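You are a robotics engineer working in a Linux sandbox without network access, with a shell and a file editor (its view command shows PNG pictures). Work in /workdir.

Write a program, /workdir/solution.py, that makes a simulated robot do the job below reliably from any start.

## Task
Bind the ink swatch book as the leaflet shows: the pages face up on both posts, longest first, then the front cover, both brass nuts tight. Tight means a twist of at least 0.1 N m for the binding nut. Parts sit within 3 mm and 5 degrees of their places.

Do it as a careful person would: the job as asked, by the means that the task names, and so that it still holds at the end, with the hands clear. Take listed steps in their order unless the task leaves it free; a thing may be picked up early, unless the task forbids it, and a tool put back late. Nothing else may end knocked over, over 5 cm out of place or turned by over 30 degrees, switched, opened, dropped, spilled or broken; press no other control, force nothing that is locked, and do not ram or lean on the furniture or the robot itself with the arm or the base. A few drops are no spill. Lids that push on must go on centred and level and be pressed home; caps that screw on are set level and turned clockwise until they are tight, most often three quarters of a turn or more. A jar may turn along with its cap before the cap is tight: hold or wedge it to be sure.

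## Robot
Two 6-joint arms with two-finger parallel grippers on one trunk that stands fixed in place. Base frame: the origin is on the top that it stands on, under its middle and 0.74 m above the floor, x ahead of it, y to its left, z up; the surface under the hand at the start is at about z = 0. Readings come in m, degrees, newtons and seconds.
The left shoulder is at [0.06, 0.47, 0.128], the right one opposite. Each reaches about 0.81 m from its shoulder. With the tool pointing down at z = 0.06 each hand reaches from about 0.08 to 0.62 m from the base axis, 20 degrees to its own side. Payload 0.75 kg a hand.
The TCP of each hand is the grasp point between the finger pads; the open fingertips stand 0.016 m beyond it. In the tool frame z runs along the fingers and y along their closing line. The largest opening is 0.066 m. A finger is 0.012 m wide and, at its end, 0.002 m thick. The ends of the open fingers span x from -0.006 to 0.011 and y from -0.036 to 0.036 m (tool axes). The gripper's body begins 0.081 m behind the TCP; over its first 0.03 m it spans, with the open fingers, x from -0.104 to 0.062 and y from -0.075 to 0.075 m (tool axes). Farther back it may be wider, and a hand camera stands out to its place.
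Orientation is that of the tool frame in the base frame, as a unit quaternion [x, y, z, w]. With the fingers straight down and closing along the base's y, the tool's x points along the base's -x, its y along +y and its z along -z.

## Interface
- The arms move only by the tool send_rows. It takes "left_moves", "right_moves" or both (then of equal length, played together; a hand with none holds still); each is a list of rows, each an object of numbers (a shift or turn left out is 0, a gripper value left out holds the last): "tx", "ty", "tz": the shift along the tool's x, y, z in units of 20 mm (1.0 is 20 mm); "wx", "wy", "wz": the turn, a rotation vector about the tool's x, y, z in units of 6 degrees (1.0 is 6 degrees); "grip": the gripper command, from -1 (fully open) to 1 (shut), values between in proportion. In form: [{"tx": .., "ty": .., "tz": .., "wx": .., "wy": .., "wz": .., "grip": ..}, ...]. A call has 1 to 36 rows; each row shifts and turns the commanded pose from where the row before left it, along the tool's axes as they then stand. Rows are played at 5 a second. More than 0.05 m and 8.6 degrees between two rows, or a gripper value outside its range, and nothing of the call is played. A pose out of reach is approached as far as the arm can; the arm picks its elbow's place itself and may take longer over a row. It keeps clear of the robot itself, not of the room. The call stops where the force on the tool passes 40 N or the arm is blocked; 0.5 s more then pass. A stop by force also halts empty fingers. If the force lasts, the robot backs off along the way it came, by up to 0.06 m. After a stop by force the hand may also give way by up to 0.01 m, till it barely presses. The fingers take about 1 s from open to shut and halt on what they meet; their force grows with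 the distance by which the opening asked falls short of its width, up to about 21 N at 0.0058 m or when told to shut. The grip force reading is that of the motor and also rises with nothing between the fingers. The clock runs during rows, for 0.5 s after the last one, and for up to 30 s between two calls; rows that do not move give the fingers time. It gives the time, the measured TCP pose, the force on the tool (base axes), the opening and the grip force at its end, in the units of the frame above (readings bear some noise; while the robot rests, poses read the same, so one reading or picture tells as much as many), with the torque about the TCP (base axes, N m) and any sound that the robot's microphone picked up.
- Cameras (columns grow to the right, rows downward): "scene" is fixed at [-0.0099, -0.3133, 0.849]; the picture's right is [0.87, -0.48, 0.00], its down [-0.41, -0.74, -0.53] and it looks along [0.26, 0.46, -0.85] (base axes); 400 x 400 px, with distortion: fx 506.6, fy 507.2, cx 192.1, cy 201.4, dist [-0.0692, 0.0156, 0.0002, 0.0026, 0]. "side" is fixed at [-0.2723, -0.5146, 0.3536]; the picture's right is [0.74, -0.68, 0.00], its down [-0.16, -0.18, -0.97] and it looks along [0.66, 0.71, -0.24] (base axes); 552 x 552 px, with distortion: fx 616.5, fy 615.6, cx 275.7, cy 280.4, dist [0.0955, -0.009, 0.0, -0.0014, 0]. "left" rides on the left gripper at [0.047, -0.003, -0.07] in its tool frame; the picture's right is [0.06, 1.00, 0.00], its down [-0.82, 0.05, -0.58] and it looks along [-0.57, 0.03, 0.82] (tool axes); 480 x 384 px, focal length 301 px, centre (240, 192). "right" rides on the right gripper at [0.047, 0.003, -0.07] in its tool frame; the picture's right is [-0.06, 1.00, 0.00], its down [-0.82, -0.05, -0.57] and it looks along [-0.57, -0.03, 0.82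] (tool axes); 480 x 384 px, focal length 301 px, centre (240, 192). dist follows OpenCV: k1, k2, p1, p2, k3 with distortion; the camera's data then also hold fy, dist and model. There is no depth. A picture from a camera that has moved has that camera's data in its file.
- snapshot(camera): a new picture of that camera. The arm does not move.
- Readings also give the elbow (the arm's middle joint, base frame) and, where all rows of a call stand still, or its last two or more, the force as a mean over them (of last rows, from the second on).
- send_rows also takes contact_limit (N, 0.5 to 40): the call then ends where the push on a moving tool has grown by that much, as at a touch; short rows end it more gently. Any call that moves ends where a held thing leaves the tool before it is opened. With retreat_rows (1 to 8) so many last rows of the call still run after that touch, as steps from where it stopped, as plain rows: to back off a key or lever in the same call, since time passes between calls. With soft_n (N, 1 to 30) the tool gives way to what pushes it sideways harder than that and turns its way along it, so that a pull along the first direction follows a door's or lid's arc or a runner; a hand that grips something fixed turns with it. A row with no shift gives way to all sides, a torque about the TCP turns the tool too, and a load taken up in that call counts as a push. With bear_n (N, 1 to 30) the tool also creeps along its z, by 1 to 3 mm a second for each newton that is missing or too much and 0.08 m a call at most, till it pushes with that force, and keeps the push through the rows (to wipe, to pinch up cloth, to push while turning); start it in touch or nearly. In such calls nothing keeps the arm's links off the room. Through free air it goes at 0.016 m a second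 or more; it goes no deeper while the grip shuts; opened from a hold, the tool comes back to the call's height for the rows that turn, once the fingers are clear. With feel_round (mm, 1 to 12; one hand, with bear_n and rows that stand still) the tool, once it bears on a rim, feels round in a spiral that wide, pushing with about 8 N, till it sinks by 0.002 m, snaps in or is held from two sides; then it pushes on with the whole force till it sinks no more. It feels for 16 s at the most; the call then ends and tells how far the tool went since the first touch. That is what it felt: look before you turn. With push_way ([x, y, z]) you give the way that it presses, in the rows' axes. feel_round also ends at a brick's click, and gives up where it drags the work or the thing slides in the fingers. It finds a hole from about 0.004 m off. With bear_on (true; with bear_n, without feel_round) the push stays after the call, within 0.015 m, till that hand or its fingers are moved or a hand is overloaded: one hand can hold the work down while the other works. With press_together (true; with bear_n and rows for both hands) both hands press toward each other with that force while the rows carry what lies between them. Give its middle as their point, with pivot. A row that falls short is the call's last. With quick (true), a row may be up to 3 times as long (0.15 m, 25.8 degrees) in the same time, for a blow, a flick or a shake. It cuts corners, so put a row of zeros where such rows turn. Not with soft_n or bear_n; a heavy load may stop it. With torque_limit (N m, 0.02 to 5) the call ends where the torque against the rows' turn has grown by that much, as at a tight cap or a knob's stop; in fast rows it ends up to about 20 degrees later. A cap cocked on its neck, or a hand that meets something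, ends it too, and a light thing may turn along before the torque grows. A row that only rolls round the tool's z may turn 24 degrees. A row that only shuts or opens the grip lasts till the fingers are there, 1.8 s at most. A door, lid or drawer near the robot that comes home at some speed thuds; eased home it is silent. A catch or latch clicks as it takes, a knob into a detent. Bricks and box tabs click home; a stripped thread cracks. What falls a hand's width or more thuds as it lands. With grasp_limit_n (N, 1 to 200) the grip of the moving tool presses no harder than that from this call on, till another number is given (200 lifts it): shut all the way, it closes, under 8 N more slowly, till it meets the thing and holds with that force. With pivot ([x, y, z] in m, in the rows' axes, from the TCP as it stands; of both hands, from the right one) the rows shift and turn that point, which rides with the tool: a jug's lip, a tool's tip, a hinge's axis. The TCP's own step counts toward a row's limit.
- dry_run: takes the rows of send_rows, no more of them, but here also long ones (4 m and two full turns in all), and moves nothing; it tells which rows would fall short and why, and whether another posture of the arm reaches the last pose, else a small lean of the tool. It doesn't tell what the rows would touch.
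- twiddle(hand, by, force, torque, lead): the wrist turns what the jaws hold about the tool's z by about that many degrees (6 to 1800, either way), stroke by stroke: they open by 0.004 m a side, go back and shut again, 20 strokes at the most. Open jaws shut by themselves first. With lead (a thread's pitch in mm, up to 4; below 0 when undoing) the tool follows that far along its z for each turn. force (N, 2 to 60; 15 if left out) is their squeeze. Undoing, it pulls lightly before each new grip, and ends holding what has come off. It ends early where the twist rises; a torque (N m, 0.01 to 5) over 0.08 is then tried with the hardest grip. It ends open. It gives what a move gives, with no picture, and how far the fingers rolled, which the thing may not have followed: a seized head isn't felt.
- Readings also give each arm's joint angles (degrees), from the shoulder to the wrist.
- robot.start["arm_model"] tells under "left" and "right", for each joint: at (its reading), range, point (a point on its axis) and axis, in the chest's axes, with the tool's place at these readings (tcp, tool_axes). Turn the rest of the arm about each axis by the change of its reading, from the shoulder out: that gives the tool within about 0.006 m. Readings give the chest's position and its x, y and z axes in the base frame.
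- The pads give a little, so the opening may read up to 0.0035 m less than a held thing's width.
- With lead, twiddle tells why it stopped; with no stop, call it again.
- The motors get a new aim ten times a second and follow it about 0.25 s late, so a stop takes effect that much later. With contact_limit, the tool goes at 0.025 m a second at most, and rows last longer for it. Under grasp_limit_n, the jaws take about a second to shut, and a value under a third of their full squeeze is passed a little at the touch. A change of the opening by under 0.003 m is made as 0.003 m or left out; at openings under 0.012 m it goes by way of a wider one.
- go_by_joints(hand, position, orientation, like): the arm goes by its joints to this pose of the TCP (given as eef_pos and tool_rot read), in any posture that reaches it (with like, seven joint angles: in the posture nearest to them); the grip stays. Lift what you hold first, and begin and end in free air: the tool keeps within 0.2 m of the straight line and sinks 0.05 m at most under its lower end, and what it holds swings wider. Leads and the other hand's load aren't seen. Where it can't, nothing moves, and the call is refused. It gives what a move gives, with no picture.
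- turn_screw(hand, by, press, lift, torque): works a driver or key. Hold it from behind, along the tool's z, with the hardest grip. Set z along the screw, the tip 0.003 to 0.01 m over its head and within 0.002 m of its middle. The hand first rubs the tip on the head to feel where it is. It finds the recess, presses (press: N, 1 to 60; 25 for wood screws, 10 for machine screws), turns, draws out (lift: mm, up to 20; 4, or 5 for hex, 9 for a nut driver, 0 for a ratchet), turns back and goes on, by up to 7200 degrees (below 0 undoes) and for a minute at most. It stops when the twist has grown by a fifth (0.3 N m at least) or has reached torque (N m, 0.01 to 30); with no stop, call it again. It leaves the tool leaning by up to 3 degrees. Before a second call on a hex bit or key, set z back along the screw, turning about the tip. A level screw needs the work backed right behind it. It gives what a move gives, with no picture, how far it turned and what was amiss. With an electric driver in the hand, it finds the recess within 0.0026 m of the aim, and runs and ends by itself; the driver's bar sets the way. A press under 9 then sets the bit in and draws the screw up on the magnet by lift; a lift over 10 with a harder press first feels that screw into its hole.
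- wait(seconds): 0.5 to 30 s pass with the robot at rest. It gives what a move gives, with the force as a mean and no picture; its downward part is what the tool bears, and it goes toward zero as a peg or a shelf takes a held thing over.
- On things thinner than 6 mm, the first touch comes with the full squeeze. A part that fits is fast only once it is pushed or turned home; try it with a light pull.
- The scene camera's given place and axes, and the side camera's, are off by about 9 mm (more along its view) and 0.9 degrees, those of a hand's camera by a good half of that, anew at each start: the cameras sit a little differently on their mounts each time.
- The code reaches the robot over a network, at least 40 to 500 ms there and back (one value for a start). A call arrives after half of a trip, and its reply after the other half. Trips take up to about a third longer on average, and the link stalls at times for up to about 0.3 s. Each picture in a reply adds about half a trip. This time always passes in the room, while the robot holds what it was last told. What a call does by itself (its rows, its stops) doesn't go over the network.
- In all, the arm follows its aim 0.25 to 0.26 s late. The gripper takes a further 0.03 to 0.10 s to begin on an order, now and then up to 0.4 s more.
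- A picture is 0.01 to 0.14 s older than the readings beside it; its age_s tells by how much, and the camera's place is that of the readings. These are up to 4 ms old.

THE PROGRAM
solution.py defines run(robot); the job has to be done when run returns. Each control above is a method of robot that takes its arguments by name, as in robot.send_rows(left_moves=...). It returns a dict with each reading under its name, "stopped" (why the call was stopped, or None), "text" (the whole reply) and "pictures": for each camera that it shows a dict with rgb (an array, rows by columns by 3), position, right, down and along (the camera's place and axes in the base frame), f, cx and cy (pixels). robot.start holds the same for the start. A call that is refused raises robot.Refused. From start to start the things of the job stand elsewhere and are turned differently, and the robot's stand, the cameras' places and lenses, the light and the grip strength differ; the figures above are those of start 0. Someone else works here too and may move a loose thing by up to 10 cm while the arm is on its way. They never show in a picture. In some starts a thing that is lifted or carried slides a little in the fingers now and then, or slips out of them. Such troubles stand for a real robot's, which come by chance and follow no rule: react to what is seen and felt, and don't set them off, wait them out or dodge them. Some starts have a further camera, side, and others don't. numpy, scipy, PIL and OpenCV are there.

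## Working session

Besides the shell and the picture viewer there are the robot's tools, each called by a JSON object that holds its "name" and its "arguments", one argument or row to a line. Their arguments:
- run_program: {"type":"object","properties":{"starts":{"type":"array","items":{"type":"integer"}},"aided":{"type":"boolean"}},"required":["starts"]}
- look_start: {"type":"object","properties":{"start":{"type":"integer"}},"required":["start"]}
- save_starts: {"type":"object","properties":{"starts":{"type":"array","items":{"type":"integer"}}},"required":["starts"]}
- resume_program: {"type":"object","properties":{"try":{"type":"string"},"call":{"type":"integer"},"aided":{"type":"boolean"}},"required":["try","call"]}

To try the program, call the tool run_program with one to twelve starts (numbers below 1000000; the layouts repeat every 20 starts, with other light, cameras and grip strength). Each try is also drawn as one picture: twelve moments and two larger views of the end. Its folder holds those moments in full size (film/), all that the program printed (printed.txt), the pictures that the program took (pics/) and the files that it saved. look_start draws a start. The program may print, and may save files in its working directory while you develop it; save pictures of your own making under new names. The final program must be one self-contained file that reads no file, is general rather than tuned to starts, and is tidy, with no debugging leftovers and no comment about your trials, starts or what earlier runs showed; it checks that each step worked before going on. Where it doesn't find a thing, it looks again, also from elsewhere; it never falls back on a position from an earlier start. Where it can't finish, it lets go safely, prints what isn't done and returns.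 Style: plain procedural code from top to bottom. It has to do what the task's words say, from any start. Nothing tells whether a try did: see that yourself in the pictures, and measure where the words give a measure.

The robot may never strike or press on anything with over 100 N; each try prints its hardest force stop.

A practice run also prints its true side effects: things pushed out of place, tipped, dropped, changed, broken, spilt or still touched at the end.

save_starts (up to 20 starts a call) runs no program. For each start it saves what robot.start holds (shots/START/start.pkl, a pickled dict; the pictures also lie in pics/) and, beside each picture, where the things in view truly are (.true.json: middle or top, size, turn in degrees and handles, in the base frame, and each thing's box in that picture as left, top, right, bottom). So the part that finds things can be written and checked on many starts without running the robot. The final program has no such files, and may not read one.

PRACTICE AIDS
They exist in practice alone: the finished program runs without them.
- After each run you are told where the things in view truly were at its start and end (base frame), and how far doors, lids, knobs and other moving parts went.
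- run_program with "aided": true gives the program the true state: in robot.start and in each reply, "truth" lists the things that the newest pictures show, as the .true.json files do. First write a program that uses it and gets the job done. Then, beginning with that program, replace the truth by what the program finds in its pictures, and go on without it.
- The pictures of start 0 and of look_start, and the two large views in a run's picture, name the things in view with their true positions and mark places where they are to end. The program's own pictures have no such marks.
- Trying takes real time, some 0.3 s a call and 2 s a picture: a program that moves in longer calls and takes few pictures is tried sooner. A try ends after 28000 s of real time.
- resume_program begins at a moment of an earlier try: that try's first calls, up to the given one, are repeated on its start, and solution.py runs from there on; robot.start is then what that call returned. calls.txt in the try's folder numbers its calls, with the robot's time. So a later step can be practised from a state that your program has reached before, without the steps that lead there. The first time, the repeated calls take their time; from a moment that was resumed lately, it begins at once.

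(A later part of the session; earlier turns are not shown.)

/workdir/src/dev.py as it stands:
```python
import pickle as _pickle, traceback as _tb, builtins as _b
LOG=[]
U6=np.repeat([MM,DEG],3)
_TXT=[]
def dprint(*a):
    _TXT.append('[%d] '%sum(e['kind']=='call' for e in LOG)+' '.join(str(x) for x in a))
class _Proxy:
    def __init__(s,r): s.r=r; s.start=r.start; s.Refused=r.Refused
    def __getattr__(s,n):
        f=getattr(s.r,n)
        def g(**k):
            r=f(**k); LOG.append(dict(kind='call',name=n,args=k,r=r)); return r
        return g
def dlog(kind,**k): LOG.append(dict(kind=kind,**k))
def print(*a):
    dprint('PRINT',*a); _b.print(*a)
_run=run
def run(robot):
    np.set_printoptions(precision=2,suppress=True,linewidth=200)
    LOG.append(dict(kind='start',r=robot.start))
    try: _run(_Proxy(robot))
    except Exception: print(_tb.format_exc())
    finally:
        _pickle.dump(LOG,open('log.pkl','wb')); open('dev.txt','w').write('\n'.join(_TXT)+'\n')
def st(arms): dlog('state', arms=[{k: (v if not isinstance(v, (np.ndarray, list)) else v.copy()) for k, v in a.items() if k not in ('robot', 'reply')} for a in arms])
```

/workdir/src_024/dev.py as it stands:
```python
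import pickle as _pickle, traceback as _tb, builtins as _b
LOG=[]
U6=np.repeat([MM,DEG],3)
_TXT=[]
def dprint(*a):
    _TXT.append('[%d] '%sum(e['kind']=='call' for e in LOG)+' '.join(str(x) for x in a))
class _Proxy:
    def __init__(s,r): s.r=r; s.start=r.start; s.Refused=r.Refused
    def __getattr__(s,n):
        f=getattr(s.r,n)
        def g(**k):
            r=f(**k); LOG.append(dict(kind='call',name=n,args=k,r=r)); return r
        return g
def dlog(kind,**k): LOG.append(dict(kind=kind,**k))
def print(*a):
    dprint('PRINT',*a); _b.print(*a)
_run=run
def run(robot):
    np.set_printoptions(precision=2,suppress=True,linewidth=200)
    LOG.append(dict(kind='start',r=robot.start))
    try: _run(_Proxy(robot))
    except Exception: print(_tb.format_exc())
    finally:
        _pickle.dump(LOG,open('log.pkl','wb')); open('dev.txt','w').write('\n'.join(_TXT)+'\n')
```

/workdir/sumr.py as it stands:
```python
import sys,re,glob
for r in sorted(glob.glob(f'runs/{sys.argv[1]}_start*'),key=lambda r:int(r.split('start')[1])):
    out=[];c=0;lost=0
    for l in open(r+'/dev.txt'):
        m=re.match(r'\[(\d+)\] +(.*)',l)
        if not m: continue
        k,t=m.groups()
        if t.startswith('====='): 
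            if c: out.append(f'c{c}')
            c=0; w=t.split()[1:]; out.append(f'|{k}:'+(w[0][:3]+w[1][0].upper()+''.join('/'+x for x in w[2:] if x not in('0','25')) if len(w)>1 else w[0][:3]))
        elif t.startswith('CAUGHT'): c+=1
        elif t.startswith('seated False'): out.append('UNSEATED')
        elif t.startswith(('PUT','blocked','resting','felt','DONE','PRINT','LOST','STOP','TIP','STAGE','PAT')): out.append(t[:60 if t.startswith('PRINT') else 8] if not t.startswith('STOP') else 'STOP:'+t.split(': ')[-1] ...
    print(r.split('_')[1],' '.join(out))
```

```bash
cd /workdir && python3 sumr.py 026; grep "lies\|TIP\|STAGE\|=====" runs/026_start*/dev.txt | head -80; wc -l src/*.py dev.py exp_tip.py; cat b.sh
```

```text
start0 STAGE STAGE STAGE |100:nutL |131:nutL
start12 STAGE STAGE STAGE |95:nutL |124:nutL
runs/026_start0/dev.txt:[22]    lies [36.89 84.44  0.  ] [0.86 0.9  0.57] [ 0. -0.  1.]
runs/026_start0/dev.txt:[45] STAGE
runs/026_start0/dev.txt:[49]    lies [40.58 88.02  0.  ] [0.93 0.95 0.68] [ 0. -0.  1.]
runs/026_start0/dev.txt:[70] STAGE
runs/026_start0/dev.txt:[73]    lies [126.67  84.64   0.  ] [0.9  0.81 0.66] [ 0. -0.  1.]
runs/026_start0/dev.txt:[73]    lies [26.69 80.04  0.  ] [0.97 0.89 0.55] [0. 0. 1.]
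runs/026_start0/dev.txt:[73]    lies [-97.59 143.81   0.  ] [0. 0. 1.] [ 0.13 -0.99 -0.  ]
runs/026_start0/dev.txt:[73]    lies [-101.92   49.13    0.  ] [0.4  0.43 0.47] [0. 0. 1.]
runs/026_start0/dev.txt:[76]    lies [26.6  80.53  0.  ] [0.86 0.86 0.6 ] [0. 0. 1.]
runs/026_start0/dev.txt:[97] STAGE
runs/026_start0/dev.txt:[100]    lies [126.61  85.08   0.  ] [0.93 0.83 0.69] [0. 0. 1.]
runs/026_start0/dev.txt:[100]    lies [44.9  95.64  0.  ] [1.   1.   0.57] [-0. -0.  1.]
runs/026_start0/dev.txt:[100]    lies [-109.75  135.55    0.  ] [0.  0.  0.6] [ 0.16 -0.99 -0.  ]
runs/026_start0/dev.txt:[100]    lies [-96.81 146.05   0.  ] [0. 0. 1.] [ 0.12 -0.99 -0.  ]
runs/026_start0/dev.txt:[100]    lies [-101.93   49.54    0.  ] [0.38 0.4  0.39] [0. 0. 1.]
runs/026_start0/dev.txt:[100] ===== nut left 0 0
runs/026_start0/dev.txt:[103]    lies [45.16 95.75  0.  ] [1.   0.76 0.54] [-0.  0.  1.]
runs/026_start0/dev.txt:[131]    lies [126.08  85.01   0.  ] [0.93 0.83 0.59] [0. 0. 1.]
runs/026_start0/dev.txt:[131]    lies [-102.65   49.65    0.  ] [0.48 0.38 0.42] [0. 0. 1.]
runs/026_start0/dev.txt:[131] ===== nut left 0 0
runs/026_start0/dev.txt:[134]    lies [126.83  85.25   0.  ] [0.93 0.69 0.5 ] [-0. -0.  1.]
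runs/026_start12/dev.txt:[22]    lies [37.09 84.89  0.  ] [0.86 0.76 0.57] [-0. -0.  1.]
runs/026_start12/dev.txt:[42] STAGE
runs/026_start12/dev.txt:[46]    lies [53.11 82.03  0.  ] [0.79 0.71 0.61] [0. 0. 1.]
runs/026_start12/dev.txt:[66] STAGE
runs/026_start12/dev.txt:[69]    lies [126.65  85.01   0.  ] [0.88 0.76 0.62] [0. 0. 1.]
runs/026_start12/dev.txt:[69]    lies [44.7  80.53  0.  ] [1.   1.   0.53] [-0.  0.  1.]
runs/026_start12/dev.txt:[69]    lies [-95.52 151.53   0.  ] [0.36 0.38 0.5 ] [-0.07  1.    0.  ]
runs/026_start12/dev.txt:[69]    lies [-101.96   50.      0.  ] [0.4  0.38 0.48] [-0.47 -0.88 -0.  ]
runs/026_start12/dev.txt:[72]    lies [45.11 80.3   0.  ] [0.86 0.76 0.68] [-0. -0.  1.]
runs/026_start12/dev.txt:[92] STAGE
runs/026_start12/dev.txt:[95]    lies [65.67 84.61  0.  ] [1.   0.93 0.59] [-0.  0.  1.]
runs/026_start12/dev.txt:[95]    lies [126.36  85.02   0.  ] [0.9  0.79 0.59] [0. 0. 1.]
runs/026_start12/dev.txt:[95]    lies [-95.87 151.44   0.  ] [0.38 0.36 0.5 ] [-0.08  1.    0.  ]
runs/026_start12/dev.txt:[95]    lies [-102.36   49.92    0.  ] [0.4  0.36 0.48] [-0.47 -0.88 -0.  ]
runs/026_start12/dev.txt:[95] ===== nut left 0 0
runs/026_start12/dev.txt:[98]    lies [65.76 84.67  0.  ] [0.98 0.74 0.42] [-0.  0.  1.]
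runs/026_start12/dev.txt:[124]    lies [126.66  84.23   0.  ] [0.9  0.79 0.56] [0. 0. 1.]
runs/026_start12/dev.txt:[124]    lies [-95.57 150.73   0.  ] [0.36 0.38 0.47] [ 0.07 -1.   -0.  ]
runs/026_start12/dev.txt:[124]    lies [-102.24   49.29    0.  ] [0.43 0.33 0.52] [-0.48 -0.88 -0.  ]
runs/026_start12/dev.txt:[124] ===== nut left 0 0
runs/026_start12/dev.txt:[127]    lies [126.55  84.92   0.  ] [0.98 0.74 0.5 ] [-0.  0.  1.]
   96 src/a_base.py
  317 src/b_vision.py
  226 src/c_arm.py
  271 src/d_look.py
   25 src/dev.py
  248 src/e_sheets.py
  164 src/f_nuts.py
   49 src/g_main.py
   40 exp_tip.py
 1436 total
#!/bin/sh
python3 build.py src/a_base.py src/b_vision.py src/c_arm.py src/d_look.py src/e_sheets.py src/f_nuts.py src/g_main.py "$@" src/dev.py && python3 -c "import ast;ast.parse(open('solution.py').read())"wc: dev.py: No such file or directory
```

```bash
cd /workdir && cat src/a_base.py src/b_vision.py
```

```text
"""Bind the ink swatch book: six pages and the front cover onto two posts, then two nuts.

Places are kept in the book's frame: origin at the back cover's flush end, on its centre line
and on the board; x along the cover, y toward the posts, z up. A sheet has the same frame on
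its top face, a nut has its frame in the middle of its top face.
"""
import cv2
import numpy as np
from numpy.linalg import inv, norm
from scipy.ndimage import gaussian_filter1d
from scipy.optimize import least_squares
from scipy.spatial.transform import Rotation

MM = 0.001
DEG = np.pi / 180

# The parts (mm), in the leaflet's order.
SHEETS = {"purple": 156, "blue": 148, "green": 140, "yellow": 132, "pink": 124, "red": 116,
          "cover": 106}
HOLES = np.array([[13.0, 15.0], [93.0, 15.0]])
POSTS = np.c_[HOLES, (0, 0)] * MM
SHEET_THICKNESS = 3 * MM
POST_TOP = 35 * MM
POST_SHOULDER = 25.3 * MM
RAIL_TOP = 9 * MM
NUT_HEIGHT = 12 * MM
NUT_WALL = 9 * MM
NUT_RADIUS = 11.65 * MM
BOARD_TOP = 6 * MM
LEAFLET_FOOT = 220 * MM
GRID_PITCH = 25.32
COLOURS = {"board": (72, 73, 77), "purple": (130, 72, 160), "blue": (48, 84, 142),
           "green": (58, 135, 72), "yellow": (195, 145, 38), "pink": (235, 155, 172),
           "red": (170, 40, 48), "cover": (50, 49, 52), "white": (230, 226, 215),
           "label": (222, 200, 148), "wood": (200, 162, 112), "brass": (170, 125, 42),
           "hole": (22, 22, 22)}

JOINTS = [0, 1, 3, 4, 5, 6]
OPEN = 66 * MM


class Unfinished(Exception):
    """A step that could not be done."""


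# ---------------------------------------------------------------- poses

def pose(shift=(0, 0, 0), turn=(0, 0, 0)):
    matrix = np.eye(4)
    matrix[:3, :3] = cv2.Rodrigues(np.array(turn, float))[0]
    matrix[:3, 3] = shift
    return matrix


def yawed(shift, yaw):
    return pose(shift, (0, 0, yaw))


def turn_of(matrix):
    return Rotation.from_matrix(matrix[:3, :3]).as_rotvec()


def yaw_of(matrix):
    return np.arctan2(matrix[1, 0], matrix[0, 0])


def tilt_of(matrix):
    return np.arccos(min(abs(matrix[2, 2]), 1.0))


def difference(start, end):
    """Shift and turn from start to end, in the axes of start."""
    step = inv(start) @ end
    return np.r_[step[:3, 3], turn_of(step)]


def between(start, end, share):
    step = difference(start, end) * share
    return start @ pose(step[:3], step[3:])


def apply(matrix, points):
    return np.asarray(points) @ matrix[:3, :3].T + matrix[:3, 3]


def from_axes(position, *axes):
    matrix = pose(position)
    matrix[:3, :3] = Rotation.from_matrix(np.column_stack(axes)).as_matrix()
    return matrix


def tool_down(position, heading, lean):
    """Fingers down, the camera's side toward heading, the fingertips leaning that way."""
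    return yawed(position, heading) @ pose(turn=(np.pi, 0, 0)) @ pose(turn=(0, lean, 0))


# ---------------------------------------------------------------- models of the parts
# A model is an array of short edge pieces: middle, half length, the direction to the inner
# side, the usual change of log colour toward that side (all zero for a thin light line), and
# whether other things may show behind the edge.

def contrast(inner, outer, outline=False):
    return np.r_[np.log((np.array(COLOURS[inner]) + 15.0) / (np.array(COLOURS[outer]) + 15.0)), outline]


def edge_pieces(start, end, inward, change, step=8.0, trim=1.5):
    start, end = np.array(start, float), np.array(end, float)
    length = norm(end - start)
    way = (end - start) / length
    count = max(1, round((length - 2 * trim) / step))
    half = (length - 2 * trim) / count / 2
    return [np.r_[np.r_[start + way * (trim + half * (2 * i + 1)), way * half, inward] * MM, change]
            for i in range(count)]


def line_pieces(start, end, height, change, **options):
    way = np.subtract(end, start) / norm(np.subtract(end, start))
    return edge_pieces((*start, height), (*end, height), (-way[1], way[0], 0), change, **options)


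def outline_pieces(corners, height, change):
    return [piece for i, corner in enumerate(corners)
            for piece in line_pieces(corners[i - 1], corner, height, change)]


def box_pieces(x0, x1, y0, y1, change):
    return outline_pieces([(x0, y0), (x1, y0), (x1, y1), (x0, y1)], 0, change)


def circle_pieces(middle, radius, change, count):
    ways = [np.array([np.cos(a), np.sin(a)]) for a in np.arange(count) * 2 * np.pi / count]
    return [np.r_[np.r_[middle + radius * way, 0, -way[1] * 2 * radius / count,
                        way[0] * 2 * radius / count, 0, -way, 0] * MM, change] for way in ways]


def sheet_model(name):
    length = SHEETS[name]
    pieces = box_pieces(0, length, -26, 26, contrast(name, "board", True))
    if name == "cover":
        pieces += box_pieces(18, 88, -22, 0, contrast("label", name))
    else:
        pieces += box_pieces(4, length - 12, -22, 4, contrast("white", name))
    for hole in HOLES:
        pieces += circle_pieces(hole, 3.3, contrast("hole", name, True), 8)
    return np.array(pieces)


def nut_model(placed, on_edge):
    """The outline of a nut's wheel and boss, and its bore, as they show at this pose in a camera's frame.

    On edge it shows its knurls, so the outline then goes by hue alone.
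    """
    change = (0.55, 0.15, -0.7, 0) if on_edge else contrast("brass", "board", True)
    ways = np.array([(np.cos(a), np.sin(a), 0) for a in np.arange(0, 360, 15) * DEG])
    drums = [np.vstack([radius * ways + (0, 0, z) for z in ends])
             for radius, ends in ((11.75, (0, -9)), (7.3, (-9, -12)))]
    flats = [np.float32(points[:, :2] / points[:, 2:] * placed[2, 3] / MM)
             for points in (apply(placed, drum * MM) for drum in drums)]
    pieces = []
    for drum, flat, other in zip(drums, flats, flats[::-1]):
        hull, cover = cv2.convexHull(flat, returnPoints=False).ravel(), cv2.convexHull(other)
        for ends in zip(hull, np.roll(hull, 1)):
            (start, end), shown = drum[list(ends)], flat[list(ends)]
            if norm(shown[0] - shown[1]) > 1 and cv2.pointPolygonTest(cover, shown.mean(axis=0).tolist(), False) < 0:
                inward = drum.mean(axis=0) - (start + end) / 2
                pieces += edge_pieces(start, end, inward / norm(inward), change, 3.0, 0)
    eye = inv(placed)[:3, 3] + (0, 0, NUT_HEIGHT / 2)
    bore = np.array(circle_pieces(np.zeros(2), 2.7, contrast("hole", "brass", True), 12))
    bore[:, 2] = 0 if eye[2] > 0 else -NUT_HEIGHT
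    return np.vstack([pieces, bore]) if abs(eye[2]) > 0.3 * norm(eye) else np.array(pieces)


def jig_model():
    bracket = np.array([(-10.4, -36.4), (23.5, -36.4), (23.5, -26.6), (-0.5, -26.6),
                        (-0.5, 26.6), (23.5, 26.6), (23.5, 36.4), (-10.4, 36.4)])
    change = contrast("wood", "board")
    return np.array(outline_pieces(bracket, 3.5, change)
                    + outline_pieces((164, 0) - bracket, 3.5, change))


def grid_model():
    pieces = []
    for x in 81.9 + GRID_PITCH * np.arange(-12, 13):
        for y in 59.8 + GRID_PITCH * np.arange(-5, 6):
            for end in ((x + GRID_PITCH, y), (x, y + GRID_PITCH)):
                pieces += line_pieces((x, y), end, 0, np.zeros(4), step=GRID_PITCH, trim=0.5)
    pieces = np.array(pieces)
    return pieces[(abs(pieces[:, 0] - 82 * MM) > 95 * MM) | (abs(pieces[:, 1]) > 37 * MM)]


def fingers_model(gap):
    """The outline of the fingers' ends as their camera sees it, in the tool's frame."""
    edges = [((8.4, 0, 16.1), (-1.55, 0, 16), (0, 1, 0)), ((-1.55, 0, 16), (-18.7, 4.8, -30), (0, 1, 0)),
             ((8.4, 1.3, 16.1), (14.5, 15.6, -15.4), (-1, 0, 0))]
    middle = np.array([0, gap / MM / 2, 0])
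    return np.array([piece for mirror in ((1, 1, 1), (1, -1, 1)) for start, end, inward in edges
                     for piece in edge_pieces((start + middle) * mirror, (end + middle) * mirror,
                                              np.multiply(inward, mirror), (-0.5, -0.5, -0.5, 0), 3.0, 1.0)])


MODELS = {name: sheet_model(name) for name in SHEETS}
MODELS.update(nut=nut_model(pose((0, 0, 1), (np.pi, 0, 0)), False), jig=jig_model())
MODELS["board"] = np.vstack([MODELS["jig"], grid_model()])


# ---------------------------------------------------------------- finding models in pictures

def line_layer(rgb):
    """Thin light lines, in units of the picture's grain; nothing near strong edges."""
    grey = np.log(rgb.mean(axis=2) + 15)
    wide = cv2.GaussianBlur(grey, (0, 0), 2.5)
    lines = cv2.GaussianBlur(grey, (0, 0), 0.8) - wide
    slope = np.hypot(*np.gradient(wide))
    calm = cv2.dilate(slope, np.ones((7, 7), np.uint8)) < 0.02
    grain = 1.5 * np.median(abs(lines[calm])) + 0.0005 if calm.any() else 1.0
    return np.clip(lines / grain, -4, 4) * calm


def project(view, points):
    """Pixels of points given in the camera's frame."""
    return points[..., :2] / np.maximum(points[..., 2:], MM) * view["f"] + view["centre"]


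def hide(view, points):
    """A copy of the view in which the hull of these points (camera frame) is not looked at."""
    hull = cv2.convexHull(np.clip(project(view, points), -4000, 4000).astype(np.int32))
    return dict(view, free=cv2.fillConvexPoly(view["free"].copy(), hull, 0))


def is_free(view, pixels):
    height, width = view["free"].shape
    column, row = np.round(pixels).astype(int).T
    inside = (column >= 3) & (column < width - 3) & (row >= 3) & (row < height - 3)
    return inside & (view["free"][row.clip(0, height - 1), column.clip(0, width - 1)] > 0)


def edge_profiles(view, placed, model, reach):
    """How well each visible piece matches at each offset across it; 1 is a clear match."""
    middle = project(view, apply(placed, model[:, :3]))
    half = project(view, apply(placed, model[:, :3] + model[:, 3:6])) - middle
    inward = project(view, apply(placed, model[:, :3] + model[:, 6:9])) - middle
    shown = (is_free(view, middle) & is_free(view, middle + 0.7 * half)
             & is_free(view, middle - 0.7 * half))
    model, middle, half, inward = model[shown], middle[shown], half[shown], inward[shown]
    across = half[:, ::-1] * (-1, 1) / (norm(half, axis=1, keepdims=True) + 1e-9)
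    across *= np.sign((across * inward).sum(axis=1, keepdims=True))
    offsets = np.arange(-reach - 3, reach + 3.1, 0.5)
    if not len(model):
        return model, middle, across, offsets[6:-6], np.zeros((0, len(offsets) - 12))
    along = np.linspace(-1, 1, 25)
    spots = (middle[:, None, None] + along[:, None, None] * half[:, None, None]
             + offsets[:, None] * across[:, None, None]).astype(np.float32)
    values = cv2.remap(view["layers"], spots.reshape(len(model), -1, 2), None, cv2.INTER_LINEAR,
                       borderMode=cv2.BORDER_REPLICATE)
    values = values.reshape(len(model), len(along), len(offsets), 4).mean(axis=1)
    colour = values[..., :3] / (values[..., :3].mean(axis=1, keepdims=True) + 15)
    slope = 12 * gaussian_filter1d(colour, 1.8, axis=1, order=1)
    change = model[:, 9:12]
    size = (change ** 2).sum(axis=1, keepdims=True)
    match = np.einsum("nsc,nc->ns", slope, change) / np.maximum(size, 1e-9)
    match = np.where(model[:, 12:] > 0, norm(slope, axis=2), np.where(size > 0, match, values[..., 3] / 2.5))
    return model, middle, across, offsets[6:-6], match[:, 6:-6]


def best_picture_shift(across, offsets, match):
    """The shift in the picture that lines up the most pieces."""
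    steps = offsets[::2]
    shifts = np.stack(np.meshgrid(steps, steps), axis=-1).reshape(-1, 2)
    shifts = shifts[norm(shifts, axis=1) <= offsets[-1]]
    index = np.round((shifts @ across.T - offsets[0]) * 2).astype(int)
    blurred = gaussian_filter1d(match.clip(0, 1), offsets[-1] / 4, axis=1)
    return shifts[blurred[np.arange(len(match)), index].sum(axis=1).argmax()]


def fit_model(view, guess, model, spread, reach=8):
    """Refine a model's pose in the camera's frame. spread: how far it may shift and turn.

    Returns the pose, the pieces in view and which of them match.
    """
    pivot = np.zeros(3)
    state = np.zeros(6)
    placed = guess
    for stage, radius in enumerate([reach, max(reach // 2, 4), 4, 3, 3]):
        seen, middle, across, offsets, match = edge_profiles(view, placed, model, radius)
        if len(seen) < 8:
            return guess, model, np.zeros(len(model), bool)
        expected = np.zeros(len(seen))
        if stage == 0:
            pivot = seen[:, :3].mean(axis=0)
            expected = across @ best_picture_shift(across, offsets, match)
        inner = match[:, 1:-1]
        peaks = (inner >= match[:, :-2]) & (inner > match[:, 2:]) & (inner > 0.2)
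        nearness = np.exp(-((offsets[1:-1] - expected[:, None]) / radius) ** 2)
        index = (peaks * np.tanh(inner) * nearness).argmax(axis=1) + 1
        before, peak, after = (match[np.arange(len(seen)), index + k] for k in (-1, 0, 1))
        found = offsets[index] + 0.25 * (before - after) / np.minimum(before - 2 * peak + after, -1e-9)
        trust = peaks.any(axis=1) * np.tanh(2 * peak.clip(0)) ** 2
        target = middle + np.where(trust > 0, found, 0)[:, None] * across
        misses = np.where(trust > 0, found - expected, 0)
        for width in np.geomspace(radius / 1.5, radius / 5, 4):
            weight = trust / (1 + (misses / width) ** 2) ** 2 / (width / 1.5) ** 2
            slopes = piece_slopes(view, placed, seen[:, :3], pivot, across)
            misses = ((target - project(view, apply(placed, seen[:, :3]))) * across).sum(axis=1)
            state += np.linalg.solve(slopes.T @ (slopes * weight[:, None]) + np.diag(spread ** -2.0),
                                     slopes.T @ (weight * misses) - state / spread ** 2)
            placed = guess @ pose(pivot + state[:3], state[3:]) @ pose(-pivot)
            misses = ((target - project(view, apply(placed, seen[:, :3]))) * across).sum(axis=1)
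    return placed, seen, (trust > 0) & (abs(misses) < 0.8)


def piece_slopes(view, placed, points, pivot, across):
    """Pixels that each piece moves across itself per shift and turn of the model."""
    spots = apply(placed, points)
    depth = spots[:, 2:]
    push = np.c_[across, -(across * spots[:, :2] / depth).sum(axis=1)] * view["f"] / depth
    push = push @ placed[:3, :3]
    return np.c_[push, np.cross(points - pivot, push)]


def colours_at(view, placed, spots):
    """Log colours at those of the spots (mm, on a part's top face) that are in view."""
    pixels = project(view, apply(placed, np.array([(x, y, 0) for x, y in spots]) * MM))
    column, row = np.round(pixels[is_free(view, pixels)]).astype(int).T
    return np.log(view["layers"][row, column, :3] + 15)


def is_nut(view, placed):
    """Whether there is a plain disc at this pose that stands out from what is around it."""
    ways = np.array([(np.cos(a), np.sin(a)) for a in np.arange(0, 360, 15) * DEG])
    top = colours_at(view, placed, np.vstack([radius * ways for radius in (5, 7, 9.5)]))
    around = colours_at(view, placed, 15 * ways)
    return (len(top) > 20 and len(around) > 3 and np.ptp(np.percentile(top.mean(axis=1), (10, 90))) < 0.45
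            and (norm(around - np.median(top, axis=0), axis=1) > 0.2).mean() > 0.5)


def along_ray(camera, point, height):
    """The point at this height that lies behind or before the given one, as the camera sees it."""
    ray = point - camera[:3, 3]
    return point + ray * (height - point[2]) / ray[2]


def brass_spots(view, camera):
    """The places on the board of the brass-coloured patches that have about a nut's size."""
    warmth = np.log((view["layers"][..., 0] + 15) / (view["layers"][..., 2] + 15))
    warmth = cv2.GaussianBlur(warmth - np.percentile(warmth, 15), (0, 0), 1.5)
    _, _, stats, pixels = cv2.connectedComponentsWithStats(np.uint8(warmth > 0.7) * view["free"])
    spots = []
    for area, pixel in zip(stats[1:, 4], pixels[1:]):
        spot = along_ray(camera, apply(camera, (*(pixel - view["centre"]) / view["f"], 1)), NUT_WALL)
        if 100 < area * (apply(inv(camera), spot)[2] / MM / view["f"]) ** 2 < 800:
            spots.append(spot * (1, 1, 0))
    return spots


def sheet_name(view, placed):
    """Which sheet lies at this pose, by its colour against that of its light print."""
    body = colours_at(view, placed, [(x, y) for x in range(4, 103, 3) for y in (7, 9, 21, 23)])
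    light = colours_at(view, placed, [(x, y) for x in range(20, 86, 2) for y in (-20.5, -1.5, 2.5)])
    if min(len(body), len(light)) < 8:
        return None
    seen = np.percentile(light, 80, axis=0) - np.median(body, axis=0)
    misses = {}
    for name in SHEETS:
        known = contrast("label" if name == "cover" else "white", name)[:3]
        if np.corrcoef(seen, known)[0, 1] > 0.82:
            misses[name] = norm(seen - known)
    return min(misses, key=misses.get, default=None)


def spread_of(shift, lift, tilt, yaw):
    return np.array([shift * MM, shift * MM, lift * MM, tilt * DEG, tilt * DEG, yaw * DEG])


def search_model(view, camera, model, height, middle, radius, yaws, cell=2 * MM):
    """Poses of a level model within radius of middle, the best first, each with its score."""
    centre = model[:, :3].mean(axis=0)
    margin = int(np.ceil(norm(model[:, :2] - centre[:2], axis=1).max() / cell)) + 1
    count = 2 * int(radius / cell) + 1
    ticks = (np.arange(2 * (count + 2 * margin)) - count - 2 * margin + 0.5) * cell / 2
    xs, ys = np.meshgrid(middle[0] + ticks, middle[1] + ticks)
    ground = np.stack([xs, ys, np.full_like(xs, height + centre[2])], axis=-1)
    pixels = project(view, apply(inv(camera), ground)).astype(np.float32)
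    top = cv2.remap(view["layers"][..., :3], pixels, None, cv2.INTER_LINEAR,
                    borderMode=cv2.BORDER_REPLICATE)
    free = cv2.remap(view["free"], pixels, None, cv2.INTER_NEAREST)[::2, ::2]
    top = np.log(cv2.GaussianBlur(cv2.resize(top, free.shape[::-1], interpolation=cv2.INTER_AREA),
                                  (0, 0), 0.7) + 15)
    slope_y, slope_x = np.gradient(top, axis=(0, 1))
    changes, kinds = np.unique(model[:, 9:12], axis=0, return_inverse=True)
    fields = []
    for change in changes:
        dx, dy = (slope @ (change / (change @ change)).astype(np.float32) for slope in (slope_x, slope_y))
        scale = free / np.sqrt(dx ** 2 + dy ** 2 + 0.12 ** 2)
        fields.append((dx * scale, dy * scale))
    best, best_yaw = np.full((count, count), -1.0), np.zeros((count, count))
    for yaw in yaws:
        turn = yawed((0, 0, 0), yaw)
        cells = np.round(apply(turn, model[:, :3] - centre)[:, :2] / cell).astype(int) + margin
        score = np.zeros((count, count), np.float32)
        for (i, j), (nx, ny, _), kind in zip(cells, apply(turn, model[:, 6:9] / MM), kinds.ravel()):
            dx, dy = fields[kind]
            score += float(nx) * dx[j:j + count, i:i + count] + float(ny) * dy[j:j + count, i:i + count]
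        best_yaw[score > best] = yaw
        best = np.maximum(best, score)
    results = []
    for _ in range(4):
        j, i = np.unravel_index(best.argmax(), best.shape)
        spot = np.r_[middle[:2] + (np.array([i, j]) - count // 2) * cell, height]
        results.append((best[j, i] / len(model), yawed(spot, best_yaw[j, i]) @ pose(-centre * (1, 1, 0))))
        cv2.circle(best, (int(i), int(j)), int(6 * MM / cell), -1.0, -1)
    return results
```

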